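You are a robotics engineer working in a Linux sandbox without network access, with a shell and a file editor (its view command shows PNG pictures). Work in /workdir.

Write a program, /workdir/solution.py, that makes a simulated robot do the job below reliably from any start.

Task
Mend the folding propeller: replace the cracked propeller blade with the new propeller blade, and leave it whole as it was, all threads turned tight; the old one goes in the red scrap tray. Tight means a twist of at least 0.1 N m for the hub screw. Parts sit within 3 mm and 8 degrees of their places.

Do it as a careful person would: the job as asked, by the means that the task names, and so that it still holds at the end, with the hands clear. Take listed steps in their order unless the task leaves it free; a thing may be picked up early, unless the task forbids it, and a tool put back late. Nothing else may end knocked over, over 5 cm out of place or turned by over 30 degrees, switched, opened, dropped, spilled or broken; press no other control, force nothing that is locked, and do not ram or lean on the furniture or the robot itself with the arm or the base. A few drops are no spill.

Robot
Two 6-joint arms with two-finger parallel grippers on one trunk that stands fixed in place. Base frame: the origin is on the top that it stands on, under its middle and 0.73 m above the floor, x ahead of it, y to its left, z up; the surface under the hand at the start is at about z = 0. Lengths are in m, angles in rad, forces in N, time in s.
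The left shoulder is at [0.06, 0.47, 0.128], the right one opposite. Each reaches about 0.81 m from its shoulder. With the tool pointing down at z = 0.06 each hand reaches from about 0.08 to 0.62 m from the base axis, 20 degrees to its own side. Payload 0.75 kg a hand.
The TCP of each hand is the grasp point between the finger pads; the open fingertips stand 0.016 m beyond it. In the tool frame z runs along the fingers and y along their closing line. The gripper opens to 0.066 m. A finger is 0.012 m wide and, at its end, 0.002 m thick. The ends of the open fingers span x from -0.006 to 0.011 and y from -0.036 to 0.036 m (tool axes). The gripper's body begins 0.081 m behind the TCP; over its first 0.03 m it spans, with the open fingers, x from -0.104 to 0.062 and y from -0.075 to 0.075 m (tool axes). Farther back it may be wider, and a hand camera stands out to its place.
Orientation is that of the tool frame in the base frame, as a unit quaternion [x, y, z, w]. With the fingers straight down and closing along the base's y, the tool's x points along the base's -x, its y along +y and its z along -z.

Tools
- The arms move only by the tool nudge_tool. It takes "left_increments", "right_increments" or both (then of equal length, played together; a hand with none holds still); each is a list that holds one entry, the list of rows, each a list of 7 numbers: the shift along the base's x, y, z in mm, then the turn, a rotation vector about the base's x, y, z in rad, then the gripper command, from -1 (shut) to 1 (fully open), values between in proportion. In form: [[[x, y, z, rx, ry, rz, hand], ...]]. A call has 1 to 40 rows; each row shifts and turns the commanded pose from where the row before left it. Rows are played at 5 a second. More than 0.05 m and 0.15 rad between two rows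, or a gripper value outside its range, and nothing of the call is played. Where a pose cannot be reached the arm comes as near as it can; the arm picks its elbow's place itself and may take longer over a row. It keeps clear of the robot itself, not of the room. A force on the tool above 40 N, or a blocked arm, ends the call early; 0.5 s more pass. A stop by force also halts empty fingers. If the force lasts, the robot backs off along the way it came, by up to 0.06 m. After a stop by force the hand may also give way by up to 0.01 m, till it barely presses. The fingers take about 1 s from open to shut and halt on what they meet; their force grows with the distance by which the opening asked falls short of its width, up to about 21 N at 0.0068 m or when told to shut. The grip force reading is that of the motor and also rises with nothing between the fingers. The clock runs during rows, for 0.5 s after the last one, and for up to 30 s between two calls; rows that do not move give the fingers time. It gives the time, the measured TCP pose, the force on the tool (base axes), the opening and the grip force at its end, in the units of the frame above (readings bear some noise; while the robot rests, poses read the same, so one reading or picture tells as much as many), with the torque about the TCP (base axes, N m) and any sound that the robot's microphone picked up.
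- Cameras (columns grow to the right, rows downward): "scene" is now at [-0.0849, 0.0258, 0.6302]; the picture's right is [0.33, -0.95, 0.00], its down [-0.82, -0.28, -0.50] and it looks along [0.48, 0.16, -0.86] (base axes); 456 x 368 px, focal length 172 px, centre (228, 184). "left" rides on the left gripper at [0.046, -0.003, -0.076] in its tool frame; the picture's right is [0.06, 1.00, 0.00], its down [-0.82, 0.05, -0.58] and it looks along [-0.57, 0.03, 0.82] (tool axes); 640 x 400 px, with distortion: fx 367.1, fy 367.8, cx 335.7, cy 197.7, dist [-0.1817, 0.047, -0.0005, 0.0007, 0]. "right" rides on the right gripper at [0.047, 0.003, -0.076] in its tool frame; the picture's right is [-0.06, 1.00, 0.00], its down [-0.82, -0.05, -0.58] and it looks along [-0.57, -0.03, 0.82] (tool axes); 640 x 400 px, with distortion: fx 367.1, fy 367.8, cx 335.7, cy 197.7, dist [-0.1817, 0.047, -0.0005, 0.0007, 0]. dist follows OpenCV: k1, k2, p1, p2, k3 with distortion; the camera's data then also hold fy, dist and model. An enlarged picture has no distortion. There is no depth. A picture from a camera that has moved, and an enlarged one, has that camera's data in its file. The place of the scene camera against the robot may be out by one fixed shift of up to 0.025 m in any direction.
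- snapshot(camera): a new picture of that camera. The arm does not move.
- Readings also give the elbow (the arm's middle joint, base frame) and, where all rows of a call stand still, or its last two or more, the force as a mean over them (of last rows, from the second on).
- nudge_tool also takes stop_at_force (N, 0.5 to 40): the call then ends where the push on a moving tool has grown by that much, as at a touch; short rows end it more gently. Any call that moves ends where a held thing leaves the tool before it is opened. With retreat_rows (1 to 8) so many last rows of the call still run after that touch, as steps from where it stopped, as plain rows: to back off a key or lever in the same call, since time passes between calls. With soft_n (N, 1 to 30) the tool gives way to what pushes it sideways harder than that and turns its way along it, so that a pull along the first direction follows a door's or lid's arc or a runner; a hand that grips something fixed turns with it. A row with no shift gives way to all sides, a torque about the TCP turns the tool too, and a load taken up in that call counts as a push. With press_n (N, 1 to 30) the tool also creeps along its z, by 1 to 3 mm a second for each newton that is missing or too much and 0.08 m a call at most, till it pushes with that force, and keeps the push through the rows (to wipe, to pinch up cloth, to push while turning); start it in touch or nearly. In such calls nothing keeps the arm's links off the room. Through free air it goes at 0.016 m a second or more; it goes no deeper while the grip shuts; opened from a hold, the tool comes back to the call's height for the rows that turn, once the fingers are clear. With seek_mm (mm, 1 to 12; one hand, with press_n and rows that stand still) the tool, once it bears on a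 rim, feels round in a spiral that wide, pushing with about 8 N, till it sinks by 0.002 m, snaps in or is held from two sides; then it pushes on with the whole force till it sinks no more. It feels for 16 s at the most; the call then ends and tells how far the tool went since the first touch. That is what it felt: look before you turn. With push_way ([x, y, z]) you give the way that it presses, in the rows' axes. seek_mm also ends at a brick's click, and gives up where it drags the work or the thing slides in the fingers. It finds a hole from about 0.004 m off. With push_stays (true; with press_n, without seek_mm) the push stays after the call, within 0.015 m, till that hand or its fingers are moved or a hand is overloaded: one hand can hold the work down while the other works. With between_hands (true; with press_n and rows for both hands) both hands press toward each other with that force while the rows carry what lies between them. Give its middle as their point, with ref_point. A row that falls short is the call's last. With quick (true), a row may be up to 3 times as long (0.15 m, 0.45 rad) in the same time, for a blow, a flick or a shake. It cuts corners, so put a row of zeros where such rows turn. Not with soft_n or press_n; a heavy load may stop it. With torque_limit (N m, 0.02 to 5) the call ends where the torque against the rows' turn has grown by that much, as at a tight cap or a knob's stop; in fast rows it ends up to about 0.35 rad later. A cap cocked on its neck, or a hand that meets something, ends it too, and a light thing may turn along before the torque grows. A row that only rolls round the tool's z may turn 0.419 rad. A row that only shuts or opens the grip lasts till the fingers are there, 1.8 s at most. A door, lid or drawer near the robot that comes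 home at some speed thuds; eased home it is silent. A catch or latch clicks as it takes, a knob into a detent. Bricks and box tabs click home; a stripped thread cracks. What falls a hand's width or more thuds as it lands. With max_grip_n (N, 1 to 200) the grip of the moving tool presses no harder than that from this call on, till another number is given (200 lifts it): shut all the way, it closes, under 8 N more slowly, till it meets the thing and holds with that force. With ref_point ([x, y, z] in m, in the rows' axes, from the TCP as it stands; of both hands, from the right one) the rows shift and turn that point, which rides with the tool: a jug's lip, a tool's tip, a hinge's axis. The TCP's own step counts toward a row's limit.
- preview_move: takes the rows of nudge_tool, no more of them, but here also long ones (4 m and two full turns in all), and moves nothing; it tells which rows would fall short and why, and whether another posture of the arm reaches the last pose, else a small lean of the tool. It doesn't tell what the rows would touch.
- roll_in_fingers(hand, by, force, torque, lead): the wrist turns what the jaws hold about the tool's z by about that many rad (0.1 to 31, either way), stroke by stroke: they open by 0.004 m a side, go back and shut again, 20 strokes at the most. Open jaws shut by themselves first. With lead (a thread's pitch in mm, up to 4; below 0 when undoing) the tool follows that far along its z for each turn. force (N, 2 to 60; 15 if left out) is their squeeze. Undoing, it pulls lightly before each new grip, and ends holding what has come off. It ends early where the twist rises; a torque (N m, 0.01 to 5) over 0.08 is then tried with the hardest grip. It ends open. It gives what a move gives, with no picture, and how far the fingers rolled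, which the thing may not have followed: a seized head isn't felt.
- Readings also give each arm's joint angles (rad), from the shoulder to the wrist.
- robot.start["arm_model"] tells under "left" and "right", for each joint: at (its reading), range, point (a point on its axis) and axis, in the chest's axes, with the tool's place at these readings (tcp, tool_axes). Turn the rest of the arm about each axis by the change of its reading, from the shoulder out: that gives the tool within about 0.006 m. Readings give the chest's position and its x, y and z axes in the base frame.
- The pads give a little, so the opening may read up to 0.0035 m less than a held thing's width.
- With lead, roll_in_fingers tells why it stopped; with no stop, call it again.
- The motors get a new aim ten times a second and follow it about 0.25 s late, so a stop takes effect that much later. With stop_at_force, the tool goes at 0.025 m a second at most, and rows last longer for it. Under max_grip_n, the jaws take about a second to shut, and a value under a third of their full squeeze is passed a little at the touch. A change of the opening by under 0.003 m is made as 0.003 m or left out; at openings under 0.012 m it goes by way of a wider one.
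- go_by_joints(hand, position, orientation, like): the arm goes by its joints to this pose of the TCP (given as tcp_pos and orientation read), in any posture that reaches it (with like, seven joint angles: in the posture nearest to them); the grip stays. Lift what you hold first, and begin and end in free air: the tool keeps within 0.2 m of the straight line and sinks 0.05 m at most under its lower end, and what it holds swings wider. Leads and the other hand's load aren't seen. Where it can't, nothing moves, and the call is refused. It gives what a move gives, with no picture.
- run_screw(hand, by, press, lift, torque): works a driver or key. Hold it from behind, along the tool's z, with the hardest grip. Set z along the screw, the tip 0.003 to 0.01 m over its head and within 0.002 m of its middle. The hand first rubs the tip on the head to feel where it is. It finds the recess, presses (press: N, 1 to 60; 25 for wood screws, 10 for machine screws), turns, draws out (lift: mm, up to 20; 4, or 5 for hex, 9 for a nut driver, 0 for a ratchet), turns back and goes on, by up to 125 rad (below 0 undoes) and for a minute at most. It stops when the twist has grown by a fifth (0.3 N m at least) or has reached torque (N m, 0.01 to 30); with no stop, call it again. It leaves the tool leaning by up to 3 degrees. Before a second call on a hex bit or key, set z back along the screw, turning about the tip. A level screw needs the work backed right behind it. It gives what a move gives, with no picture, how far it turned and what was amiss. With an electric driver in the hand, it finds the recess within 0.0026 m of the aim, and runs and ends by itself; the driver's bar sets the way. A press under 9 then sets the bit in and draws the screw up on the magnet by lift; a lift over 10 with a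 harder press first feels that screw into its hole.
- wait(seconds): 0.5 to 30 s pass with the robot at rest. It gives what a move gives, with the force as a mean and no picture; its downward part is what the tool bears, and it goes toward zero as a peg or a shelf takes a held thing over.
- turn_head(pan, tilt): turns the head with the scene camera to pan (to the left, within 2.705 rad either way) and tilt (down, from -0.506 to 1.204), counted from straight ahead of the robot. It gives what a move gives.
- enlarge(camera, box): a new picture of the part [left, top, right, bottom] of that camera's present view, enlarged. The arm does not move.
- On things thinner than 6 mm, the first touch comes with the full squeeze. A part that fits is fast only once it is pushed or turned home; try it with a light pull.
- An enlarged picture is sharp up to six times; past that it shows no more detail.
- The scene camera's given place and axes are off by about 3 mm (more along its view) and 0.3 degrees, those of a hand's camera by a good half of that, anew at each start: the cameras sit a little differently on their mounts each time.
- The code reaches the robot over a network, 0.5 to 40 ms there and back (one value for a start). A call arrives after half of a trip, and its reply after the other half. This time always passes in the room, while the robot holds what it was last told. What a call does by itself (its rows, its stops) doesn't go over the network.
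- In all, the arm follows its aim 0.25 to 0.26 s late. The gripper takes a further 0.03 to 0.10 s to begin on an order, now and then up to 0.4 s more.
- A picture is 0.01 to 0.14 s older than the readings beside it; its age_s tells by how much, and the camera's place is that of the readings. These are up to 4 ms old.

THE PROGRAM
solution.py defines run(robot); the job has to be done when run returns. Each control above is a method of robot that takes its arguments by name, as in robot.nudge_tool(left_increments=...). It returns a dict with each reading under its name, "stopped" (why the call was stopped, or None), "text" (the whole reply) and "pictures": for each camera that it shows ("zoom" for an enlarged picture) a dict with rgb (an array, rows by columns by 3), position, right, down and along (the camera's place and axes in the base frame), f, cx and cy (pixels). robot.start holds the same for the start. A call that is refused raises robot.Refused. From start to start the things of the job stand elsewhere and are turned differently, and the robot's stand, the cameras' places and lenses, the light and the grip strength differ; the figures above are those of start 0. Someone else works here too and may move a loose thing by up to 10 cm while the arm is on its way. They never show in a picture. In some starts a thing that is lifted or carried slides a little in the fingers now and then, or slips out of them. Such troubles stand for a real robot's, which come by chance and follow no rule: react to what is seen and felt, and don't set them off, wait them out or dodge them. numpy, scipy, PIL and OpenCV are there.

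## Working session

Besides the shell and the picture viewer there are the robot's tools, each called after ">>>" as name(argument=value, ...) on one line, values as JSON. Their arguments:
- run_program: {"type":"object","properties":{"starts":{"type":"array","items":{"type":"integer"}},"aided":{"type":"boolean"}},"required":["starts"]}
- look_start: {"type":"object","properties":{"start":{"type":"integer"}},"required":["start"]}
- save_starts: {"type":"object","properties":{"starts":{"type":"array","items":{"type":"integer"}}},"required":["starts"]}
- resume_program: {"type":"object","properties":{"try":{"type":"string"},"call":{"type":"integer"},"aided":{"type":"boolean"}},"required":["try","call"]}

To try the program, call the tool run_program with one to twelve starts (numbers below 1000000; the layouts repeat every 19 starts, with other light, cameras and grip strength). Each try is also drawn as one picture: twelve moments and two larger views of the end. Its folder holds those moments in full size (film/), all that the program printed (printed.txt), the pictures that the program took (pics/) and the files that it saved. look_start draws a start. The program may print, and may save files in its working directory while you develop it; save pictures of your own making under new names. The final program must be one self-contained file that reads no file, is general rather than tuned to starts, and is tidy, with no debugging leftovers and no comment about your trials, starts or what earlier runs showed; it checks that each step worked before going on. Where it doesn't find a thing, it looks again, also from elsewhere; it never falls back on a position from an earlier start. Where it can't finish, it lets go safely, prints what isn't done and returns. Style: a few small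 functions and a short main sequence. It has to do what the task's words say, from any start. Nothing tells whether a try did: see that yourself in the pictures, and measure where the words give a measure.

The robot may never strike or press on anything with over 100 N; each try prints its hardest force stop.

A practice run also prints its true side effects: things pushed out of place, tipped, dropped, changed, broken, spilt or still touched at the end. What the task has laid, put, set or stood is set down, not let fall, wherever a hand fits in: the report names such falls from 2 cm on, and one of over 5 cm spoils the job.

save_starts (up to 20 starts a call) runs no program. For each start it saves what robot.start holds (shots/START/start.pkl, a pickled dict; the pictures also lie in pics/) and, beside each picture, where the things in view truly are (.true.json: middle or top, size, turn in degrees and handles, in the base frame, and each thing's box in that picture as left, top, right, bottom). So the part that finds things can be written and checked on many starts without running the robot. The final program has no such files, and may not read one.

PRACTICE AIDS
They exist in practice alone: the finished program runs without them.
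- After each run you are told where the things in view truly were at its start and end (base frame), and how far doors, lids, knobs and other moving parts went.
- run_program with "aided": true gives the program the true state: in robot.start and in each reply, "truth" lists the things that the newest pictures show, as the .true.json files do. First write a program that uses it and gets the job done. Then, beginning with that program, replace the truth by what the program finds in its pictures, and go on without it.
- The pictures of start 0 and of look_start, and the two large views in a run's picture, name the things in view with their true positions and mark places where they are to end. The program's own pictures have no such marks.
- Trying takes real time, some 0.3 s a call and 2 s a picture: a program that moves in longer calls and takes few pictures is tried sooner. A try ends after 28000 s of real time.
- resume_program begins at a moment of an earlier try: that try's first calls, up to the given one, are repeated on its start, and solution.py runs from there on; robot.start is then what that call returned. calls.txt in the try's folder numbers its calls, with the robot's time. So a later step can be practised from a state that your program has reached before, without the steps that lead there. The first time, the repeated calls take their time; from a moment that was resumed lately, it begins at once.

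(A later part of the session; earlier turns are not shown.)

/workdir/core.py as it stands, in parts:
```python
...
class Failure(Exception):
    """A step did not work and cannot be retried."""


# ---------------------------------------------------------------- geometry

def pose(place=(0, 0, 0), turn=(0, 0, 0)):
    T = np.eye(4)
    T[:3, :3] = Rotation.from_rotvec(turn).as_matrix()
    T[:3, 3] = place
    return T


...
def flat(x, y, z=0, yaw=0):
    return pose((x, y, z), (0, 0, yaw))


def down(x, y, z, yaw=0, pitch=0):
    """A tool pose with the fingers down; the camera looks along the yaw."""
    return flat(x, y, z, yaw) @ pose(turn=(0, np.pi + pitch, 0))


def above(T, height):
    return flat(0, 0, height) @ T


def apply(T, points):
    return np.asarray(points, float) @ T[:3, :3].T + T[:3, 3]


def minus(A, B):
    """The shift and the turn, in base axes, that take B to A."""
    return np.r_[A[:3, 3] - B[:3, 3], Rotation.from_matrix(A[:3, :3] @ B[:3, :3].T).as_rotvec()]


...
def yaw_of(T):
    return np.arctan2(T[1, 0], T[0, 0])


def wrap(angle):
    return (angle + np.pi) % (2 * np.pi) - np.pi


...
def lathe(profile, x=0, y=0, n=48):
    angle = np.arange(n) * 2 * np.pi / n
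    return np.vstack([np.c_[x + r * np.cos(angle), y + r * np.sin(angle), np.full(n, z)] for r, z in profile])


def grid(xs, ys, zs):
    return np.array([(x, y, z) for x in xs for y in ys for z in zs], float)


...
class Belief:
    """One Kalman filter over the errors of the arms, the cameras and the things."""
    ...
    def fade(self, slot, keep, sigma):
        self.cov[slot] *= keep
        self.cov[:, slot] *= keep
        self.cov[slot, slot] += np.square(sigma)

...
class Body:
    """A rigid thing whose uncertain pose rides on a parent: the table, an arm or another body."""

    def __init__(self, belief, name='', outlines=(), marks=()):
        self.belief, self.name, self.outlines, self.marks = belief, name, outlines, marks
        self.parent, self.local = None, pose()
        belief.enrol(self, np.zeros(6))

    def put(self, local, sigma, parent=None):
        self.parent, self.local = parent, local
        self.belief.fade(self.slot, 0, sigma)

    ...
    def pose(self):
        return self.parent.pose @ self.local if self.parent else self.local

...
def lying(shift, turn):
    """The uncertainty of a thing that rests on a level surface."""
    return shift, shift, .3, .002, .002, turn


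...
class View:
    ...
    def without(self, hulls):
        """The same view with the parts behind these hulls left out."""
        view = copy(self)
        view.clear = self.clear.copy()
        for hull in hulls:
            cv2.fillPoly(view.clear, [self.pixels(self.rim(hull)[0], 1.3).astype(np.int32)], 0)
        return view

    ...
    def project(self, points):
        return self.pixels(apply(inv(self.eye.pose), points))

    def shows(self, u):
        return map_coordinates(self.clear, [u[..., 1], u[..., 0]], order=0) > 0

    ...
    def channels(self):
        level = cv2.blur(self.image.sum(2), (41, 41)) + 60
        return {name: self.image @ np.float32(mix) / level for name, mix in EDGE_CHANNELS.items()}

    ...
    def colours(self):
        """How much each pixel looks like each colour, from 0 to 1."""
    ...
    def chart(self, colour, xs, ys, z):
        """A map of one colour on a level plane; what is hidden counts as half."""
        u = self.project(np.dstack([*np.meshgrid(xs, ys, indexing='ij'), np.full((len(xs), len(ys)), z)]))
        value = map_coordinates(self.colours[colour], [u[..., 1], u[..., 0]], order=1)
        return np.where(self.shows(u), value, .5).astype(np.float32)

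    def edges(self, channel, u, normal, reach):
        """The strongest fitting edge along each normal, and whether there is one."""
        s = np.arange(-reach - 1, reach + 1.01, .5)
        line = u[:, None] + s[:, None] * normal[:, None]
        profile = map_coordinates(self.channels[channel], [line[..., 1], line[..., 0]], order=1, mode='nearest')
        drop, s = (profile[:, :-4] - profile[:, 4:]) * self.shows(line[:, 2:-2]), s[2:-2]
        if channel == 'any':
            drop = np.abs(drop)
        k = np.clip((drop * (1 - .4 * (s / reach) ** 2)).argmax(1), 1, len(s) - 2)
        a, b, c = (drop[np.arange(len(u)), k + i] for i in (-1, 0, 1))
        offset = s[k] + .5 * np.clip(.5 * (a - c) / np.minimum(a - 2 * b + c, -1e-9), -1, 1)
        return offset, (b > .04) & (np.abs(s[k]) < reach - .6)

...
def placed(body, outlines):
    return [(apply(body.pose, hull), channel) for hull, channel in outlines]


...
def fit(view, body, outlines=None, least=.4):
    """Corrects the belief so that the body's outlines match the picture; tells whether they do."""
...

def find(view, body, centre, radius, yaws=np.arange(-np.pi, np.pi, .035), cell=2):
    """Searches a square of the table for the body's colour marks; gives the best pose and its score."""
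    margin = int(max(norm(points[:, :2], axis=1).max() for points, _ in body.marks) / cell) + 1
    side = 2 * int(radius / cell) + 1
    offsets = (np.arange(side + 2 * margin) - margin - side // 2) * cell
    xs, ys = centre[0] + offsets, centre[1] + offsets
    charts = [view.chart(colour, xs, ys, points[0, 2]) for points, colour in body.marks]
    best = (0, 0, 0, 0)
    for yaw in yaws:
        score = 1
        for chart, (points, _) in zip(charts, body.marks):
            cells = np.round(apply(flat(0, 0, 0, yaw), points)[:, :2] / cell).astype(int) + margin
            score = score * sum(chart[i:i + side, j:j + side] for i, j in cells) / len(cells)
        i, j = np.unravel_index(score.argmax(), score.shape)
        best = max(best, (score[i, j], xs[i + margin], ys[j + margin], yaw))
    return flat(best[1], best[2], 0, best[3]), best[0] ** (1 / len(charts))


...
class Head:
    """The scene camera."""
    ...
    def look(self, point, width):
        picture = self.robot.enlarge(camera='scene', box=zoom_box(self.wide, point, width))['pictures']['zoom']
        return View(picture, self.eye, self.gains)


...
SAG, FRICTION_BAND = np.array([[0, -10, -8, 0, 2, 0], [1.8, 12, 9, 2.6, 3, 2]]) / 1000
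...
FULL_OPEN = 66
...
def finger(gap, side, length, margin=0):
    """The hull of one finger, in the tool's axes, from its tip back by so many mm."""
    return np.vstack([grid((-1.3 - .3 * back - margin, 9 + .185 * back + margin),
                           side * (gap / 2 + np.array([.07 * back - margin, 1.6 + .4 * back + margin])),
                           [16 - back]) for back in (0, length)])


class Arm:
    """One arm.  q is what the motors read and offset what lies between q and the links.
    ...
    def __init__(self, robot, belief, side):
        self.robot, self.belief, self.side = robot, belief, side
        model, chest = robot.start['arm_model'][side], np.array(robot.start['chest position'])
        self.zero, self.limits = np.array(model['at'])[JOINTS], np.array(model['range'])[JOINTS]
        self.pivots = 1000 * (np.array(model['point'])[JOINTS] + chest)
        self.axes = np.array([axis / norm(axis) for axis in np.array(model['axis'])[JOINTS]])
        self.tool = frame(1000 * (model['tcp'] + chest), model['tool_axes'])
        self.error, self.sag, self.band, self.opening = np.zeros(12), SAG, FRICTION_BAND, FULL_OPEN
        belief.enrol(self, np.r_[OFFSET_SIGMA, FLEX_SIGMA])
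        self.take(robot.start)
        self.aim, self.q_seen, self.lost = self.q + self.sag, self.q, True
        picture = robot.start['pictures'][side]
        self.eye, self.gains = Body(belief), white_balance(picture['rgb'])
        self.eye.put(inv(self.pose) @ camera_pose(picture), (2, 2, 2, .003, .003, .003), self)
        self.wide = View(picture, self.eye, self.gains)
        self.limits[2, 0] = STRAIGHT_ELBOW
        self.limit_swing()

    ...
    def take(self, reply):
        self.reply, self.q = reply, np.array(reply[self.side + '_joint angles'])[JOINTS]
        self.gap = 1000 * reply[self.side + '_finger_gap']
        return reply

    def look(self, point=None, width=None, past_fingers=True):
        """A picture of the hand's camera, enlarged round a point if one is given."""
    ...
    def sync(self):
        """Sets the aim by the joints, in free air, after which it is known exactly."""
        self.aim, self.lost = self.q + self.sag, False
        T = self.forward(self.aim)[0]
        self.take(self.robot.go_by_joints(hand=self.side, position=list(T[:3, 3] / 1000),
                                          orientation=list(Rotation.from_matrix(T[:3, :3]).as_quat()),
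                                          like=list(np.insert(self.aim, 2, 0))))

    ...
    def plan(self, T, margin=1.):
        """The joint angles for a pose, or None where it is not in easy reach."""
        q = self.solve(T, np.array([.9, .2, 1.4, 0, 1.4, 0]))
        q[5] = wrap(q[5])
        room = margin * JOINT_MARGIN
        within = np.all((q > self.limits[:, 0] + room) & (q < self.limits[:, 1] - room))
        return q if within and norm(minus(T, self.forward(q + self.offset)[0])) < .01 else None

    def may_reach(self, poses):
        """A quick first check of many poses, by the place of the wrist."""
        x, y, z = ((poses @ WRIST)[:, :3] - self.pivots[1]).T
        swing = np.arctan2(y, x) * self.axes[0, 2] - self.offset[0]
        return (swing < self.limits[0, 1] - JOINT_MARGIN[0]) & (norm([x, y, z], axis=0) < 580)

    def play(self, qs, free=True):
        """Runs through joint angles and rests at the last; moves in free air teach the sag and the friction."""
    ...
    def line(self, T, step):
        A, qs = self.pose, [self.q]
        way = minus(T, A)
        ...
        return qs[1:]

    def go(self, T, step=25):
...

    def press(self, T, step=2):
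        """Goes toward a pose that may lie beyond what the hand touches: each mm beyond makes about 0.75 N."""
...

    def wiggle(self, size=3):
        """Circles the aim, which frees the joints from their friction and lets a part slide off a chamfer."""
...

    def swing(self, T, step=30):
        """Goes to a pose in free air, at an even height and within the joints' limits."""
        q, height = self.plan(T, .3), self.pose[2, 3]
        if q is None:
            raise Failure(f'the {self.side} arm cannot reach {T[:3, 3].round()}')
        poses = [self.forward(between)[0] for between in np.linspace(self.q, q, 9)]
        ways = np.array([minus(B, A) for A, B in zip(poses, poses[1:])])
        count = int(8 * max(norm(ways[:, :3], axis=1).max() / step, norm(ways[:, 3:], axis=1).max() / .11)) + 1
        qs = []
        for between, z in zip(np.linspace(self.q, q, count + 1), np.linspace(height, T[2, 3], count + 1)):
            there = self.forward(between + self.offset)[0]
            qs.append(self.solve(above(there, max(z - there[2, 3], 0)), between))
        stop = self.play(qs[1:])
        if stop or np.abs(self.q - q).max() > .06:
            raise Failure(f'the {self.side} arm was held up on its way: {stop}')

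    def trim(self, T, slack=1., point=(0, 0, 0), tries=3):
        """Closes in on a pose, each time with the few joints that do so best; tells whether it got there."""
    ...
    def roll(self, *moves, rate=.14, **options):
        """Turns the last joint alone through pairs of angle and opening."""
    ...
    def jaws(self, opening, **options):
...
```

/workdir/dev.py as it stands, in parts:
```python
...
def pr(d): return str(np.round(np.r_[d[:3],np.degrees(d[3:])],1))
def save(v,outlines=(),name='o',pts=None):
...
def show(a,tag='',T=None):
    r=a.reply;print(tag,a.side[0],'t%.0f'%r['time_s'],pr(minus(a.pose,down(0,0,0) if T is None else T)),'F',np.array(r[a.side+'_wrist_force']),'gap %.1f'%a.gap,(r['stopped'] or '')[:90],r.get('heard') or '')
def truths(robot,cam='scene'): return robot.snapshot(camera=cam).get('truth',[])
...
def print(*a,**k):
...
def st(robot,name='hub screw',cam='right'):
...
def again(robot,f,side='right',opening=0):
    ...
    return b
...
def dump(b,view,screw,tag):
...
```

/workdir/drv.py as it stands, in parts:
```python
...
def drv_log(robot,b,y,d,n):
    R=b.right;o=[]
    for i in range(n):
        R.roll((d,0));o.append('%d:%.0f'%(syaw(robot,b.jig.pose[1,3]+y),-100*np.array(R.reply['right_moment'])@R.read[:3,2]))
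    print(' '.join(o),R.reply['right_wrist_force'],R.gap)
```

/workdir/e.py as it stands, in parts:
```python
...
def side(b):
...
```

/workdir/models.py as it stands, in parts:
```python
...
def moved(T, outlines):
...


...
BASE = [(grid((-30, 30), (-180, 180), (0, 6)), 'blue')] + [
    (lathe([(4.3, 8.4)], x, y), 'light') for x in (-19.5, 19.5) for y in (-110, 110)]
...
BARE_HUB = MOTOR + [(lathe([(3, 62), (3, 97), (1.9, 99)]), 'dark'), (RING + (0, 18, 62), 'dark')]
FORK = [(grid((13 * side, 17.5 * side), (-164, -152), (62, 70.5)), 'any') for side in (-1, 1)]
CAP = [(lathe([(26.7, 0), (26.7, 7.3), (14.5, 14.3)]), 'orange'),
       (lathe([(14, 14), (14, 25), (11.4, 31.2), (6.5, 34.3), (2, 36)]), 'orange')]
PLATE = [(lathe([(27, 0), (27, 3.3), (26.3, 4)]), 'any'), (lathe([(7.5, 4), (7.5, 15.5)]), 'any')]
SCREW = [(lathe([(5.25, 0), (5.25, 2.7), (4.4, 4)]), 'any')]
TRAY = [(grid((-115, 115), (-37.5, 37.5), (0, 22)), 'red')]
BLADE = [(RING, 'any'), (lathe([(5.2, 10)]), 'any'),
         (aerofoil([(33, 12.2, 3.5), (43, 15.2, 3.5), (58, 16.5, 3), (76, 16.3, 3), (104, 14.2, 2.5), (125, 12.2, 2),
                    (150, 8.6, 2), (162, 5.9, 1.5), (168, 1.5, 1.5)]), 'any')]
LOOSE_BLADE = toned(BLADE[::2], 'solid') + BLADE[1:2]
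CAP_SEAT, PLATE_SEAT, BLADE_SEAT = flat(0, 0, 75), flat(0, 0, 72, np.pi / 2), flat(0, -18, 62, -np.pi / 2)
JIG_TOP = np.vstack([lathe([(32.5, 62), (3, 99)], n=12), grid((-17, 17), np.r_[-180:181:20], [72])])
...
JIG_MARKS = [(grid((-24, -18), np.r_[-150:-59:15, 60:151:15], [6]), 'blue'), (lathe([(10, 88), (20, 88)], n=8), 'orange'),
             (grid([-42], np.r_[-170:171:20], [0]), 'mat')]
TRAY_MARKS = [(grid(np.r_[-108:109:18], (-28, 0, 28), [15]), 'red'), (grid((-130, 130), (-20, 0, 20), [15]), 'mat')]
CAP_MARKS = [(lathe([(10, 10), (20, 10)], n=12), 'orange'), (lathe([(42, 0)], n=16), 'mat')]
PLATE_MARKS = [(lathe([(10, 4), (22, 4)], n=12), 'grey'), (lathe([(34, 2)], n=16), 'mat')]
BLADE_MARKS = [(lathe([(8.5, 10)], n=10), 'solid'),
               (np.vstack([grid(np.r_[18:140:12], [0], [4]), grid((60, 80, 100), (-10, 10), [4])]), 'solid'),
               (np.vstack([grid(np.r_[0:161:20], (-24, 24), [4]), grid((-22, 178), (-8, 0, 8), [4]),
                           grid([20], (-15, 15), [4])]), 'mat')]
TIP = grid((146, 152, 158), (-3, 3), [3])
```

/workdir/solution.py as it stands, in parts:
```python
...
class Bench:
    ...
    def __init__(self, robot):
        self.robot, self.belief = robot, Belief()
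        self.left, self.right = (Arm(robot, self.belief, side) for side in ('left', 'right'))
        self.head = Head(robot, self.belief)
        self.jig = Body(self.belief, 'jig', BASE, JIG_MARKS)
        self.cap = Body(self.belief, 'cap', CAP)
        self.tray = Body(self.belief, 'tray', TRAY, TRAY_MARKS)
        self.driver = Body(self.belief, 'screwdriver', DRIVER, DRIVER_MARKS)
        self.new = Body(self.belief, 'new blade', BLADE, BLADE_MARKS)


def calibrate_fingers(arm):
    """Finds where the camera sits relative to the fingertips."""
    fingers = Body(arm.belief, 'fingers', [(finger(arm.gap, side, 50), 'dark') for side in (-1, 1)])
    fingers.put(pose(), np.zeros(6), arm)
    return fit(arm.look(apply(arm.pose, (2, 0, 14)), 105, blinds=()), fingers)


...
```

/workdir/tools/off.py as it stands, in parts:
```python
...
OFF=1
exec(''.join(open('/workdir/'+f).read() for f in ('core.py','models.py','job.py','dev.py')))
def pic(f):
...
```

View /workdir/runs/080_start10/film.png

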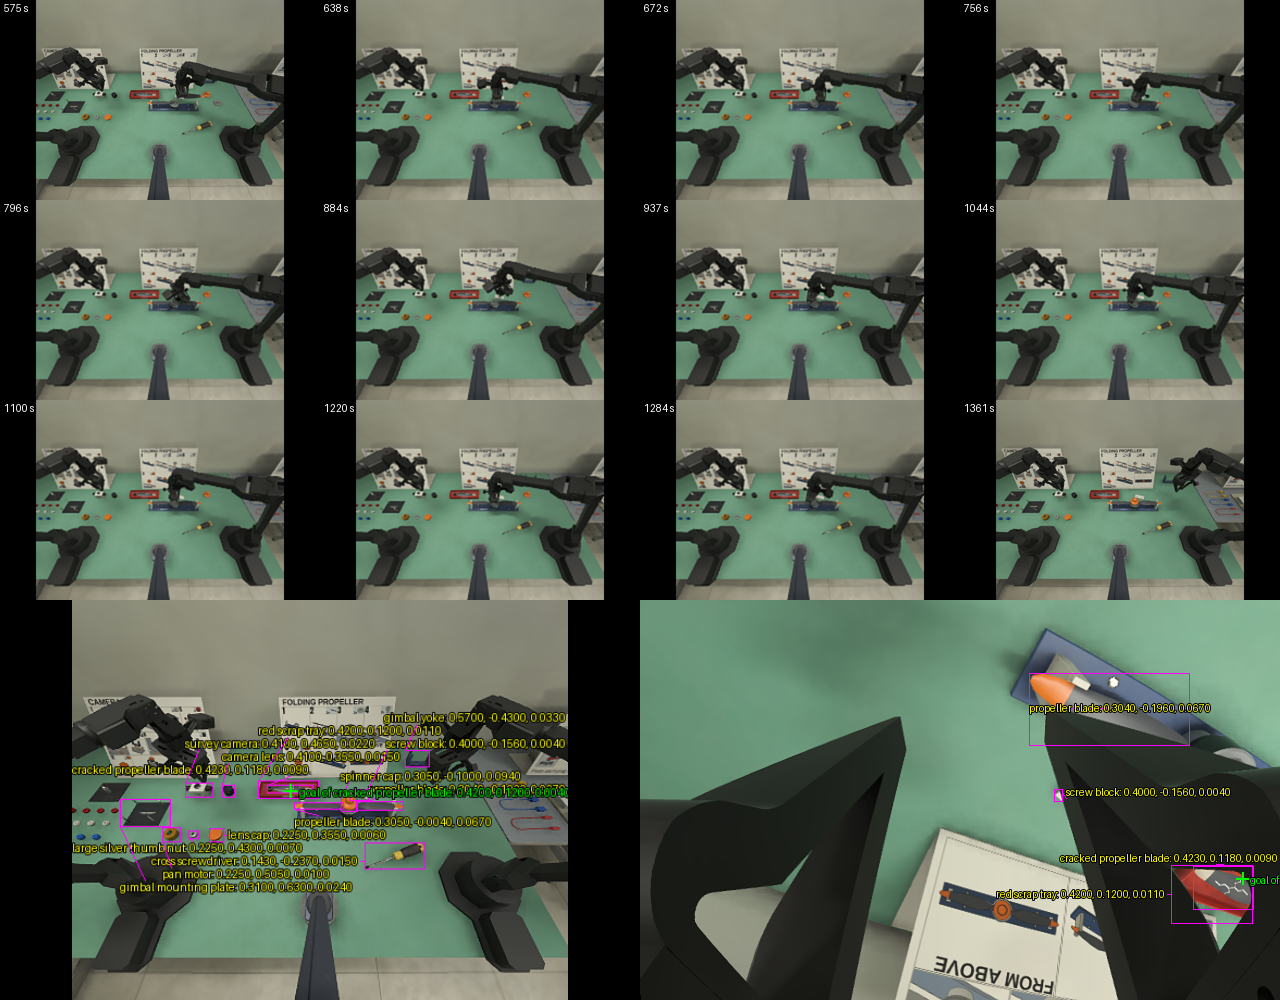

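```bash
cd /workdir && cp job.py job_v1.py && cp core.py core_v1.py && python - <<'EOF'
import re
c=open('core.py').read()
c=c.replace('''    """A step did not work and cannot be retried."""
''','''    """A step did not work and cannot be retried."""


class Mishap(Failure):
    """A step did not work, but may when tried again."""
''')
c=c.replace('''    def __init__(self, belief, name='', outlines=(), marks=()):
        self.belief, self.name, self.outlines, self.marks = belief, name, outlines, marks
        self.parent, self.local = None, pose()
''','''    def __init__(self, belief, name='', outlines=(), marks=(), seat=None, grip=None):
        self.belief, self.name, self.outlines, self.marks = belief, name, outlines, marks
        self.seat, self.grip, self.parent, self.local = seat, grip, None, pose()
''')
c=c.replace('''    def edges(self, channel''','''    def circles(self, centres, radii, n):
        """The log of the brightness at n points of level circles round each centre."""
        u = self.project(np.reshape(centres, (-1, 1, 3)) + lathe([(r, 0) for r in radii], n=n))
        level = map_coordinates(self.image.sum(2), [u[..., 1], u[..., 0]], order=1, mode='nearest')
        return np.log(level + 30).reshape(-1, len(radii), n)

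    def edges(self, channel''')
c=c.replace('''def find(view, body, centre, radius, yaws=np.arange(-np.pi, np.pi, .035), cell=2):
    """Searches a square of the table for the body's colour marks; gives the best pose and its score."""
    margin = int(max(norm(points[:, :2], axis=1).max() for points, _ in body.marks) / cell) + 1''','''def find(view, marks, centre, radius, yaws=np.arange(-np.pi, np.pi, .035), cell=2):
    """Searches a square of the table for a thing's colour marks; gives the best pose and its score."""
    margin = int(max(norm(points[:, :2], axis=1).max() for points, _ in marks) / cell) + 1''')
c=c.replace("for points, colour in body.marks]","for points, colour in marks]").replace("zip(charts, body.marks)","zip(charts, marks)")
c=c.replace("            raise Failure(f'the {self.side} arm was held up on its way: {stop}')","            raise Mishap(f'the {self.side} arm was held up on its way: {stop}')")
c=c.replace("        self.error, self.sag, self.band, self.opening = np.zeros(12), SAG, FRICTION_BAND, FULL_OPEN\n","        self.error, self.sag, self.band, self.opening, self.heard = np.zeros(12), SAG, FRICTION_BAND, FULL_OPEN, ''\n")
c=c.replace("        self.gap = 1000 * reply[self.side + '_finger_gap']\n","        self.gap, self.heard = 1000 * reply[self.side + '_finger_gap'], self.heard + str(reply.get('heard') or '')\n")
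open('core.py','w').write(c)
m=open('models.py').read()
m=m.replace("TIP = grid","""SCRAP_MARKS = [(BLADE_MARKS[1][0] + (0, 0, 4), 'grey'), (grid(np.r_[0:161:20], (-26, 26), [8]), 'red')]
TIP = grid""")
open('models.py','w').write(m)
EOF
cat > job.py <<'EOF'


# ---------------------------------------------------------------- the bench

SAFE_Z = 155
PARKED = dict(left=down(300, 330, 220, -.5), right=down(300, -330, 220, .5))
TABLE_MIDDLE = np.array([250, -30, 0])
Grip = namedtuple('Grip', 'pose width')


def blade_grip(x, width, yaw=0, pitch=0):
    height = 3 if x == 0 else -.5
    return Grip(down(x, 0, height + 6 * abs(np.sin(pitch)), yaw, pitch) @ pose((0, 0, -16)), width)


BLADE_GRIPS = [blade_grip(x, width, flip + skew, pitch)
               for x, width, skews in ((0, 24, (0, .35, -.35)), (23, 21, [0]), (135, 22, [0]))
               for pitch in (0, .25, -.25, .45, -.45) for skew in skews for flip in (0, np.pi)]
CAP_GRIP, PLATE_GRIP, RING_GRIP = Grip(down(0, 0, 33), 28), Grip(down(1.5, 0, 22), 15), BLADE_GRIPS[0]


class Bench:
    """The robot's parts and the things of the job.  screws maps each screw's x on the plate to the turns it is out."""

    def __init__(self, robot):
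        self.robot, self.belief = robot, Belief()
        self.arms = self.left, self.right = [Arm(robot, self.belief, side) for side in ('left', 'right')]
        self.head = Head(robot, self.belief)
        self.jig = Body(self.belief, 'propeller jig', BASE + moved(CAP_SEAT, CAP), JIG_MARKS)
        self.tray = Body(self.belief, 'scrap tray', TRAY, TRAY_MARKS)
        self.cap = Body(self.belief, 'spinner cap', CAP, CAP_MARKS, CAP_SEAT, CAP_GRIP)
        self.plate = Body(self.belief, 'hub plate', PLATE, PLATE_MARKS, PLATE_SEAT, PLATE_GRIP)
        self.new = Body(self.belief, 'new blade', BLADE, BLADE_MARKS + [(TIP, 'orange')], BLADE_SEAT)
        self.old = Body(self.belief, 'cracked blade', BLADE, BLADE_MARKS + [(TIP, 'pale')], BLADE_SEAT)
        self.screws = {-18: 0., 18: 0.}

    def holder(self, thing):
        return thing.parent if thing.parent in self.arms and thing.parent.gap > 4 else None


def overhead(T):
    return above(T, max(SAFE_Z - T[2, 3], 0))


def rise(arm):
    if arm.pose[2, 3] < SAFE_Z - 15:
        arm.go(overhead(arm.pose))
    if arm.lost:
        arm.sync()


def travel(arm, T):
    """Takes the hand over everything on the bench to above a pose."""
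    rise(arm)
    arm.swing(overhead(T))


def park(*arms):
    for arm in arms:
        if norm(minus(arm.pose, PARKED[arm.side])[:3]) > 40:
            travel(arm, PARKED[arm.side])


# ---------------------------------------------------------------- finding things

def calibrate_fingers(arm):
    """Finds where the camera sits relative to the fingertips."""
    fingers = Body(arm.belief, 'fingers', [(finger(arm.gap, side, 50), 'dark') for side in (-1, 1)])
    fingers.put(pose(), np.zeros(6), arm)
    return fit(arm.look(apply(arm.pose, (2, 0, 14)), 105, past_fingers=False), fingers)


def outlines_of(bench, thing):
    """The edges by which a thing is known where it is now."""
    if thing is bench.plate:
        outs = [out if thing.parent is bench.jig else 0 if thing.parent else 7 for out in bench.screws.values()]
        return PLATE + [moved(pose((x, 0, 4 + np.clip(out, 0, 7))), SCREW)[0] for x, out in zip(bench.screws, outs)]
    return LOOSE_BLADE if thing.outlines is BLADE and not thing.parent else thing.outlines


def agreement(view, thing):
    """How well the worst group of a thing's colour marks matches a picture, as far as they show."""
    shares = [1]
    for points, colour in thing.marks:
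        u = view.project(apply(thing.pose, points))
        u = u[view.shows(u)]
        if len(u) > 2:
            shares.append(map_coordinates(view.colours[colour], [u[:, 1], u[:, 0]], order=1).mean())
    print('  agree', thing.name, np.round(shares[1:], 2))  #D
    return min(shares)


def sight(bench, arm, thing, point=None, width=None, least=.25):
    view = arm.look(point, width)
    return fit(view, thing, outlines_of(bench, thing), least) and (bool(thing.parent) or agreement(view, thing) > .5)


def overview(bench):
    """The table as the head sees it, without the jig once that has been found."""
    park(*bench.arms)
    jig = [apply(bench.jig.pose, JIG_TOP)] if bench.jig.local[:3, 3].any() else []
    return bench.head.look(TABLE_MIDDLE, 900).without(jig)


def views_round(bench, point):
    """Pictures of the table near a point: by the head, then by each hand from several sides."""
    yield overview(bench)
    for arm in bench.arms[::-1]:
        for yaw in (0, .9, -.9):
            T = flat(*point[:2], 0, yaw) @ down(-110, 0, 200)
            if arm.plan(T) is not None:
                travel(arm, T)
                yield arm.look()
        park(arm)
    yield overview(bench)


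def locate(bench, thing, view, centre, radius):
    """Searches a picture for a thing that lies on the table; tells whether it is there."""
    round_part = dict(yaws=[yaw_of(thing.pose)]) if thing in (bench.cap, bench.plate) else {}
    place, score = find(view, thing.marks, centre, radius, **round_part)
    print('locate', thing.name, '%.2f' % score, pr(minus(place, np.eye(4)))); save(view, name='locate', pts=apply(place, np.vstack([p for p, _ in thing.marks])))  #D
    if score > .7:
        thing.put(place, lying(10, .06))
        fit(bench.head.look(place[:3, 3], 400), thing, PLATE if thing is bench.plate else outlines_of(bench, thing), .25)
    return score > .7


def on_seat(bench, part):
    """Whether a part that was last over its seat sits on it."""
    seat = bench.jig.pose @ part.seat
    if norm((part.pose - seat)[:2, 3]) > 20:
        return False
    part.put(part.seat, (1, 1, 2, .02, .02, .06), bench.jig)
    travel(bench.right, seat @ (part.grip or RING_GRIP).pose)
    return fit(bench.right.look(seat[:3, 3], 110), part, BLADE[:2] if part.outlines is BLADE else part.outlines, .35)


def search(bench, thing, centre=None, radius=170):
    """Finds a thing on the table, by default near where it last was, or on its seat."""
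    centre = thing.pose[:3, 3] if centre is None else centre
    for count, view in enumerate(views_round(bench, centre)):
        if locate(bench, thing, view, centre, radius) or count == 0 and thing.parent and on_seat(bench, thing):
            return
    raise Failure(f'the {thing.name} was not found')


def head_likeness(view, centres):
    """How much each point is like the middle of a screw's top: an even ring between its recess and its chamfer."""
    level = view.circles(centres, (2.6, 3.55, 4, 4.55), 40)
    unlike = np.tanh(np.abs(level - np.median(level[:, 1:3], axis=(1, 2))[:, None, None]) / .12).mean(2)
    return unlike @ [1, -1, -1, 1]


def orient_plate(bench):
    """Finds by its screws how the plate is turned."""
    plate, arm = bench.plate, bench.right
    travel(arm, down(*plate.pose[:2, 3], SAFE_Z, yaw_of(plate.pose)) @ pose((30, 0, 0)))
    view = arm.look(apply(plate.pose, (0, 0, 8)), 80)
    fit(view, plate, least=.2)
    likeness = head_likeness(view, apply(plate.pose, lathe([(r, 14.5) for r in np.arange(16.5, 19.6, .3)], n=360)))
    likeness = maximum_filter1d(likeness.reshape(-1, 360).max(0), 7, mode='wrap').reshape(2, 180).min(0)
    turn = wrap(2 * np.radians(likeness.argmax())) / 2
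    print('orient %.0f %.2f' % (np.degrees(turn), likeness.max()))  #D
    if likeness.max() < .2:
        raise Failure('the screws are no longer in the hub plate')
    if not can_take(bench, arm, (plate.pose @ flat(0, 0, 0, turn))[None], PLATE_GRIP):
        turn += np.pi
    plate.put(plate.local @ flat(0, 0, 0, turn), (1, 1, .5, .003, .003, .05), plate.parent)


def crack_contrast(bench, blade):
    """How much thin bright lines stand out on a blade."""
    view = bench.head.look(apply(blade, (90, 0, 0)), 200)
    ridges = cv2.morphologyEx(view.channels['light'], cv2.MORPH_TOPHAT, np.ones((9, 9)))
    u = view.project(apply(blade, grid(np.r_[60:125], np.r_[-8:9], [4])))
    return np.percentile(map_coordinates(ridges, [u[:, 1], u[:, 0]], order=1), 96)


def survey(bench, jig):
    """Finds the jig, with the cracked blade on its -y side, and the loose things; measures the arms against the jig."""
    for arm in bench.arms:
        calibrate_fingers(arm)
    for thing in (jig, bench.tray, bench.new):
        search(bench, thing, TABLE_MIDDLE, 370)
    cracks = [crack_contrast(bench, jig.pose @ flat(0, 0, 0, turn) @ BLADE_SEAT) for turn in (0, np.pi)]
    print('cracks', np.round(cracks, 2))  #D
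    if cracks[1] > cracks[0]:
        jig.put(jig.pose @ flat(0, 0, 0, np.pi), lying(15, .02))
    hub = jig.pose[:2, 3]
    for arm, places in ((bench.left, [(230, 130), (300, 170)]), (bench.right, hub - [(90, 110), (45, 0), (30, 60)])):
        for place in places:
            travel(arm, down(*place, 165, np.arctan2(*(hub - place)[::-1])))
            fit(arm.look(), jig, least=.25)
        park(arm)
    bench.cap.put(CAP_SEAT, np.zeros(6), jig)
    bench.plate.put(PLATE_SEAT, (.1, .1, .1, 0, 0, .01), jig)
    bench.old.put(BLADE_SEAT, (.4, .4, .2, .003, .003, .015), jig)


# ---------------------------------------------------------------- choosing places and grips

def clearance(bench, cell=4):
    """A function that tells how far points of the table now are from anything that is not bare mat."""
    xs, ys = np.arange(-100, 600, cell), np.arange(-520, 520, cell)
    bare = cv2.medianBlur((overview(bench).chart('mat', xs, ys, 0) > .55).astype(np.uint8), 3)
    room = cv2.distanceTransform(np.pad(bare, 1), cv2.DIST_L2, 5)[1:-1, 1:-1] * cell
    return lambda p: map_coordinates(room, [(p[..., 0] - xs[0]) / cell, (p[..., 1] - ys[0]) / cell], order=1)


def hand_hits(T, points):
    x, y, z = apply(inv(T), points).T
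    body = (z < -75) & (x > -110) & (x < 70) & (np.abs(y) < 82)
    camera = (z < -55) & (x > 15) & (x < 75) & (np.abs(y) < 30)
    fingers = (z < 16) & (np.abs(x - 3) < 17 - .3 * z) & (np.abs(y) < 32 - .4 * z)
    return np.any(body | camera | fingers)


def workable(bench, arm, places, grip, margin=1.):
    """Those places of a thing at which the arm can come down with this grip."""
    jig_top = apply(bench.jig.pose, JIG_TOP)
    for place in places[arm.may_reach(places @ grip.pose)]:
        T = place @ grip.pose
        clear = place[2, 3] > 50 or not hand_hits(T, jig_top)
        if clear and arm.plan(T, margin) is not None and arm.plan(overhead(T), .5) is not None:
            yield place


def can_take(bench, arm, places, grip, margin=1.):
    return next(workable(bench, arm, places, grip, margin), None) is not None


def parking_spots(bench, part):
    """Bare places for a round part, the best first: in easy reach of the right arm, out of the way of the blades."""
    room, spots = clearance(bench), grid(np.arange(100, 560, 10), np.arange(-480, -130, 10), [0])
    reach = norm(spots[:, :2] - bench.right.pivots[0, :2], axis=1)
    merit = (np.minimum(room(spots), 60) - .04 * np.abs(reach - 380)) * (reach > 280)
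    for other, distance in ((bench.jig, 150), (bench.cap, 100)):
        merit[norm(spots - other.pose[:3, 3] * [1, 1, 0], axis=1) < distance] = 0
    yaw = yaw_of(bench.jig.pose @ part.seat)
    return np.reshape([flat(*spots[i], yaw) for i in np.argsort(-merit) if merit[i] > 30], (-1, 4, 4))


def relay_spots(bench):
    """Bare places for a blade, the best first, where the right arm may take it by the ring."""
    room, yaws = clearance(bench), np.radians(np.arange(-180, 180, 15))
    spots = np.array([flat(x, y, 0, yaw) for x in range(140, 340, 8) for y in range(-140, 100, 12) for yaw in yaws])
    spots = spots[bench.right.may_reach(spots @ RING_GRIP.pose)]
    axis = np.stack([spots[:, :3, 3] + x * spots[:, :3, 0] for x in range(0, 169, 21)])
    margin = (room(axis) - np.c_[[22, 14, 16, 16, 16, 16, 14, 10, 4]]).min(0)
    merit = np.minimum(margin, 25) - .15 * norm(axis[0] - (235, 0, 0), axis=1)
    return spots[[i for i in np.argsort(-merit) if margin[i] > 8]]


def tray_spots(bench):
    return np.array([bench.tray.pose @ flat(0, 0, 4, turn) @ pose((-78, 0, 0)) for turn in (0, np.pi)])


def ways_to_take(bench, thing, margin):
    """The arms and grips by which a thing can be had."""
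    if bench.holder(thing):
        return [(thing.parent, thing.grip)]
    grips = [thing.grip] if thing.outlines is not BLADE else [RING_GRIP] if thing.parent else BLADE_GRIPS
    return ((arm, grip) for grip in grips for arm in bench.arms if can_take(bench, arm, thing.pose[None], grip, margin))


def hand_over_spots(bench, onward):
    """Relay spots from which one of these arms and grips can take a blade on."""
    spots = relay_spots(bench)
    for margin in (2, 1):
        for arm, grip in onward:
            found = list(islice(workable(bench, arm, spots, grip, margin), 400))
            if found:
                yield np.array(found)


# ---------------------------------------------------------------- taking, putting down, fitting

def check_hold(bench, thing):
    if not bench.holder(thing):
        raise Mishap(f'the {thing.name} has left the fingers')


def take(bench, arm, thing, grip, lift=25):
    """Goes down to a thing while watching it, grips it and lifts it."""
    if bench.holder(thing):
        return
    hand = lambda height=0: above(thing.pose @ grip.pose, height)
    park(*(other for other in bench.arms if other is not arm))
    arm.opening = FULL_OPEN
    travel(arm, hand())
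    for height, width in ((None, None), (55, None), (22, 95)):
        if height:
            arm.opening = grip.width + (12 if width else 30)
            arm.go(hand(height))
        if not thing.parent:
            bench.belief.fade(thing.slot, 1, np.multiply(lying(3, .03), [1, 1, 0, 0, 0, 1]))
        if not sight(bench, arm, thing, apply(hand(), (0, 0, 12)) if width else None, width):
            raise Mishap(f'the {thing.name} is not where it was')
    arm.go(hand(6), 8)
    arm.trim(hand(5), 1.5, tries=2)
    arm.press(hand())
    if abs(arm.pose[2, 3] - hand()[2, 3]) > 1.2:
        arm.trim(hand(), 1, tries=1)
    show(arm, 'at', hand())  #D
    if not -4 < arm.jaws(0) - grip.width < 2:
        show(arm, 'missed', hand())  #D
        arm.jaws(grip.width + 12)
        raise Mishap(f'the fingers missed the {thing.name}')
    show(arm, 'shut', hand())  #D
    local = inv(arm.pose) @ thing.pose
    local[1, 3] -= apply(local @ grip.pose, (0, 0, 0))[1]
    thing.put(local, (1, .4, 1, .01, .02, .03), arm)
    thing.grip, top = grip, above(arm.pose, lift)
    arm.go(top, 4)
    show(arm, 'up', top)  #D
    check_hold(bench, thing)
    if arm.pose[2, 3] < top[2, 3] - lift / 2:
        arm.press(arm.pose)
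        arm.jaws(grip.width + 12)
        thing.put(thing.seat, lying(1, .02), bench.jig)
        raise Mishap(f'the {thing.name} does not come free')


def examine(bench, thing):
    """Measures how a thing sits in the fingers; it may have slid."""
    check_hold(bench, thing)
    arm = thing.parent
    thing.put(thing.local, (2, .4, 2, .008, .04, .04), arm)
    views = [(None, None)] * (thing.outlines is BLADE) + [(apply(arm.pose, (0, 0, 12)), 95)]
    for point, width in views:
        sight(bench, arm, thing, point, width)
    print('in hand', thing.name, pr(minus(inv(thing.local), thing.grip.pose)), 'gap %.1f' % arm.gap, st(thing.name[-5:]))  #D


def check_tray(bench, blade):
    """Makes sure that the tray is still under a held blade; gives how it has shifted."""
    tray, before = bench.tray, bench.tray.pose
    view = blade.parent.look().without(hull for hull, _ in placed(blade, BLADE))
    tray.put(before, lying(4, .03))
    if not fit(view, tray, least=.2) or agreement(view, tray) < .7:
        raise Mishap('the scrap tray is not where it was')
    return tray.pose @ inv(before)


def set_down(bench, thing, place):
    """Carries a held thing to a place on a level surface and lets go of it there."""
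    arm, hand = thing.parent, lambda height: above(place, height) @ inv(thing.local)
    travel(arm, hand(0))
    if place[2, 3] > 2:
        place = check_tray(bench, thing) @ place
    arm.go(hand(30))
    examine(bench, thing)
    arm.go(hand(12), 8)
    arm.trim(hand(9), 2.5, tries=2)
    arm.press(hand(-1.5), 3)
    show(arm, 'set', hand(0))  #D
    check_hold(bench, thing)
    if thing.pose[2, 3] > place[2, 3] + 8:
        raise Mishap(f'the place for the {thing.name} is not free')
    arm.jaws(thing.grip.width + 9)
    thing.put(flat(*thing.pose[:2, 3], place[2, 3], yaw_of(thing.pose)), lying(3, .04))
    arm.go(above(arm.pose, 25), 6)
    rise(arm)


def carry(bench, thing, places, lift=25):
    """Takes a thing to the first of these places that an arm can; tells whether there is one."""
    for margin in (2, 1):
        for arm, grip in ways_to_take(bench, thing, margin):
            for place in workable(bench, arm, places, grip, margin):
                print('carry', thing.name, arm.side, pr(minus(grip.pose, down(0, 0, 0))), 'to', pr(minus(place, np.eye(4))))  #D
                take(bench, arm, thing, grip, lift)
                set_down(bench, thing, place)
                return True
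    return False


def watch_hub(bench, part):
    """Measures a held part and the hub under it in one picture, and a blade's tip against its fork."""
    arm, jig = bench.right, bench.jig
    if part is bench.new:
        tip = arm.look(apply(part.pose, (135, 0, 0)), 110)
        fit(tip, part, BLADE[2:], .2)
        fit(tip.without([apply(part.pose, BLADE[2][0])]), jig, FORK, .2)
    view = arm.look(apply(jig.pose, (0, 0, 70)), 95)
    fit(view, part, BLADE[:2] if part is bench.new else outlines_of(bench, part), .2)
    fit(view.without(hull for hull, _ in placed(part, part.outlines)), jig, BARE_HUB, .2)


def mount(bench, part, entry, push):
    """Lowers a held part over its peg, which it meets so many mm above its seat, and pushes it home."""
    arm, seat = bench.right, lambda: bench.jig.pose @ part.seat
    hand, height = lambda up: above(seat(), up) @ inv(part.local), lambda: (part.pose - seat())[2, 3]
    tell = lambda tag: print(tag, pr(minus(part.pose, seat())), arm.reply['right_wrist_force'], st(part.name[-5:], True)[-2:])  #D
    travel(arm, hand(entry + 20))
    arm.go(hand(entry + 20))
    for attempt in range(12):
        if attempt % 3 == 0:
            examine(bench, part)
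            watch_hub(bench, part)
        arm.go(hand(entry + 5), 5)
        check_hold(bench, part)
        part.put(part.local, (.3, .1, .3, .003, .015, .005), arm)
        watch_hub(bench, part)
        aside = .35 * np.sqrt(attempt) * np.array([-np.sin(2.4 * attempt - 2.4), -np.cos(2.4 * attempt - 2.4)])
        arm.trim(flat(*aside) @ hand(entry + 3), .9, part.local[:3, 3])
        arm.press(above(arm.pose, entry - 7 - height()))
        arm.wiggle()
        tell('in')  #D
        if height() < entry - 4.5:
            arm.press(above(arm.pose, -push - height()), 3)
            tell('seated')  #D
            if height() < 3:
                break
        arm.go(above(arm.pose, entry + 5 - height()), 5)
    else:
        raise Mishap(f'the {part.name} does not go onto the hub')
    arm.press(arm.pose)
    arm.jaws(part.grip.width + 10)
    part.put(part.seat, (.4, .4, .3, .003, .003, .03), bench.jig)
    arm.go(above(arm.pose, 30), 5)
    if not sight(bench, arm, part, apply(part.pose, (0, 0, 8)), 100):
        raise Mishap(f'the {part.name} does not sit on the hub')
    tell('left')  #D


# ---------------------------------------------------------------- the screws

SWEEP, SCREW_GAP, THREAD = .55, 18, 6.


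def screw_grip(bench, x, height):
    """The tool's pose at the middle of a stroke, with the fingertips so high above the plate."""
    return bench.plate.pose @ down(x, 0, 19.2 + height, np.pi * (x > 0)) @ pose((1.5, 0, 0))


def stroke_ends(bench, x, way):
    """The tool's roll at the start and the end of a stroke: the boss and the wrist's range limit it."""
    arm = bench.right
    room = arm.limits[5] + [.06, -.06] - arm.plan(screw_grip(bench, x, 0), -1)[5]
    return np.clip([-SWEEP, SWEEP], *room)[::way]


def reach_screw(bench, x, way):
    """Brings the open fingers down round a screw's head."""
    arm = bench.right
    hand = lambda extra, roll=0: screw_grip(bench, x, max(bench.screws[x] - 2, .5) + extra) @ pose(turn=(0, 0, roll))
    arm.jaws(SCREW_GAP)
    travel(arm, hand(0))
    fit(arm.look(), bench.jig, BASE + moved(PLATE_SEAT, PLATE), .25)
    for extra in (24, 11):
        arm.go(hand(extra))
        sight(bench, arm, bench.plate, apply(bench.plate.pose, (0, 0, 10)), 75)
    arm.go(hand(1), 4)
    arm.trim(hand(1))
    arm.go(hand(1, stroke_ends(bench, x, way)[0]))


def watch_screw(bench, x):
    """Roughly how far a screw's head stands above the plate, and the angle of its cross."""
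    plate = bench.plate
    view = bench.right.look(apply(plate.pose, (.7 * x, 0, 8)), 60)
    LOUD[0] = 0  #D
    fit(view, plate, least=.2)
    LOUD[0] = 1  #D
    centres = grid([x], np.arange(-1.5, 1.6, .1), np.arange(6, 16.5, .15))
    best = centres[head_likeness(view, apply(plate.pose, centres)).argmax()]
    notches, face = view.circles(apply(plate.pose, best), (3.1, 3.8), 120)[0]
    wave = np.tanh(np.abs(notches - face) / .15) @ np.exp(4j * np.arange(120) * np.pi / 60)
    dump(bench, view, x, best, wave)  #D
    return best[2] - 8, np.angle(wave) / 4


def strokes(bench, x, way):
    """Rolls a screw's head between the fingers, clockwise if the way is 1; yields the share that it followed.

    Near its seat the fingertips rest on the plate, so that they take the head's whole side.
    """
    arm, share = bench.right, 1
    reach_screw(bench, x, way)
    _, angle = watch_screw(bench, x)
    for _ in range(80):
        out, (first, last) = bench.screws[x], stroke_ends(bench, x, way)
        deep = out < .15 + .3 * (way > 0) or share < .4 and out < 2
        start = screw_grip(bench, x, -2 if deep else max(out - 2, .7)) @ pose(turn=(0, 0, first))
        if norm(minus(start, arm.pose) * [1, 1, .7, 20, 20, 20]) > 1:
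            arm.play(arm.line(start, 25), free=not deep)
        sweep, before = last - first, angle
        was = minus(arm.pose, start)  #D
        if arm.roll((0, 0), (sweep, 0), (0, 0), (0, SCREW_GAP), (-sweep, SCREW_GAP), (0, SCREW_GAP), rate=.4):
            reach_screw(bench, x, way)
        height, angle = watch_screw(bench, x)
        turned = (way * (before - angle) + np.pi / 4 - abs(sweep) / 2) % (np.pi / 2) - np.pi / 4 + abs(sweep) / 2
        out -= way * turned / (2 * np.pi)
        bench.screws[x] = out + np.clip(np.clip(out, height - 1.5, height + 1.5) - out, -.2, .2)
        share = turned / abs(sweep)
        print('  s', x, way, 'out %.2f h %.1f sh %.2f' % (bench.screws[x], height, share), 'D' * deep, was[:3].round(1), minus(arm.pose, start)[:3].round(1), TRUE[0])  #D
        yield share
    raise Failure('a hub screw does not turn as it should')


def undo(bench, x):
    """Runs a screw out of its thread; it stays standing in the plate."""
    bench.screws[x] = min(bench.screws[x], THREAD - .7)
    for _ in strokes(bench, x, -1):
        if bench.screws[x] > THREAD + .35:
            break


def tighten(bench, x):
    """Runs a screw in until its head is down on the plate and the fingers slip round it."""
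    stalls = 0
    for share in strokes(bench, x, 1):
        stalls = stalls + 1 if share < .4 and bench.screws[x] < 1.6 else 0
        if stalls >= 2 + 3 * max(round(bench.screws[x], 1), 0):
            break


# ---------------------------------------------------------------- the steps

def put_aside(bench, part, lift=45):
    places = relay_spots(bench) if part.outlines is BLADE else parking_spots(bench, part)
    if not carry(bench, part, places, lift):
        raise Failure(f'there is no room in reach for the {part.name}')


def remove_cap(bench, cap):
    if cap.parent:
        put_aside(bench, cap)


def remove_plate(bench, plate):
    if plate.parent is bench.jig:
        for x in bench.screws:
            undo(bench, x)
    if plate.parent:
        put_aside(bench, plate, 40)


def in_tray(bench, blade):
    place, score = find(bench.head.look(bench.tray.pose[:3, 3], 320), SCRAP_MARKS, bench.tray.pose[:3, 3], 110)
    print('in tray %.2f' % score, pr(minus(place, np.eye(4))))  #D
    return score > .7 and norm(apply(inv(bench.tray.pose) @ place, (78, 0, 0))) < 35


def scrap(bench, blade):
    """Puts a blade in the tray, by way of the table where no arm can do it alone."""
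    search(bench, bench.tray)
    if not carry(bench, blade, tray_spots(bench)):
        onward = [(arm, grip) for grip in BLADE_GRIPS for arm in bench.arms if can_take(bench, arm, tray_spots(bench), grip)]
        if not any(carry(bench, blade, spots) for spots in hand_over_spots(bench, onward)):
            raise Failure(f'the {blade.name} cannot be handed over')
        if not carry(bench, blade, tray_spots(bench)):
            raise Mishap(f'the {blade.name} is out of reach')
    park(*bench.arms)
    if not in_tray(bench, blade):
        raise Mishap(f'the {blade.name} is not in the tray')


def fit_blade(bench, blade):
    """Sets a blade on its pin, by way of the table where the right arm cannot take it by its ring."""
    if not any(arm is bench.right and grip is RING_GRIP for arm, grip in ways_to_take(bench, blade, 1)):
        if not any(carry(bench, blade, spots) for spots in hand_over_spots(bench, [(bench.right, RING_GRIP)])):
            raise Failure(f'the {blade.name} cannot be handed over')
    take(bench, bench.right, blade, RING_GRIP)
    mount(bench, blade, 9.7, 2)


def fit_plate(bench, plate):
    take(bench, bench.right, plate, PLATE_GRIP, 40)
    bench.screws = dict.fromkeys(bench.screws, THREAD)
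    mount(bench, plate, 27, 2)


def tighten_screws(bench, _):
    for x in bench.screws:
        tighten(bench, x)


def fit_cap(bench, cap):
    take(bench, bench.right, cap, CAP_GRIP, 45)
    bench.right.heard = ''
    mount(bench, cap, 24, 14)
    if 'snap' not in bench.right.heard:
        raise Mishap('the spinner cap did not snap on')


def recover(bench, thing):
    """Takes the hands out of the way and finds the thing again, unless it is still held."""
    park(*bench.arms)
    if thing and not bench.holder(thing) and not (thing is bench.old and in_tray(bench, thing)):
        search(bench, thing)
        if thing is bench.plate:
            orient_plate(bench)


def persist(bench, step, thing, tries=6):
    for attempt in range(tries):
        try:
            if attempt:
                recover(bench, thing)
            return step(bench, thing)
        except Mishap as mishap:
            print(f'Trying again: {mishap}')
            report(bench)  #D
    raise Failure('it went wrong too often')


def let_go(bench):
    """Puts down whatever is still held and takes the hands clear."""
    try:
        for thing in (bench.cap, bench.plate, bench.old, bench.new):
            if bench.holder(thing):
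                put_aside(bench, thing)
        park(*bench.arms)
    except (Failure, bench.robot.Refused) as failure:
        print(f'The hands could not be cleared: {failure}')


def run(robot):
    robot = Spy(robot)  #D
    bench = Bench(robot)
    steps = [('find the parts', survey, bench.jig),
             ('take the spinner cap off', remove_cap, bench.cap),
             ('undo the screws and take the hub plate off', remove_plate, bench.plate),
             ('put the cracked blade in the scrap tray', scrap, bench.old),
             ('set the new blade on its pin', fit_blade, bench.new),
             ('put the hub plate back', fit_plate, bench.plate),
             ('turn the screws tight', tighten_screws, None),
             ('push the spinner cap on', fit_cap, bench.cap)]
    try:
        while steps:
            stage(bench, steps[0][1].__name__)  #D
            persist(bench, *steps[0][1:])
            steps.pop(0)
    except (Failure, robot.Refused) as failure:
        print(f'Stopped, as {failure}. Not done: ' + '; '.join(name for name, _, _ in steps))
    let_go(bench)
    stage(bench, 'end')  #D
EOF
```

```text
(no output)
```

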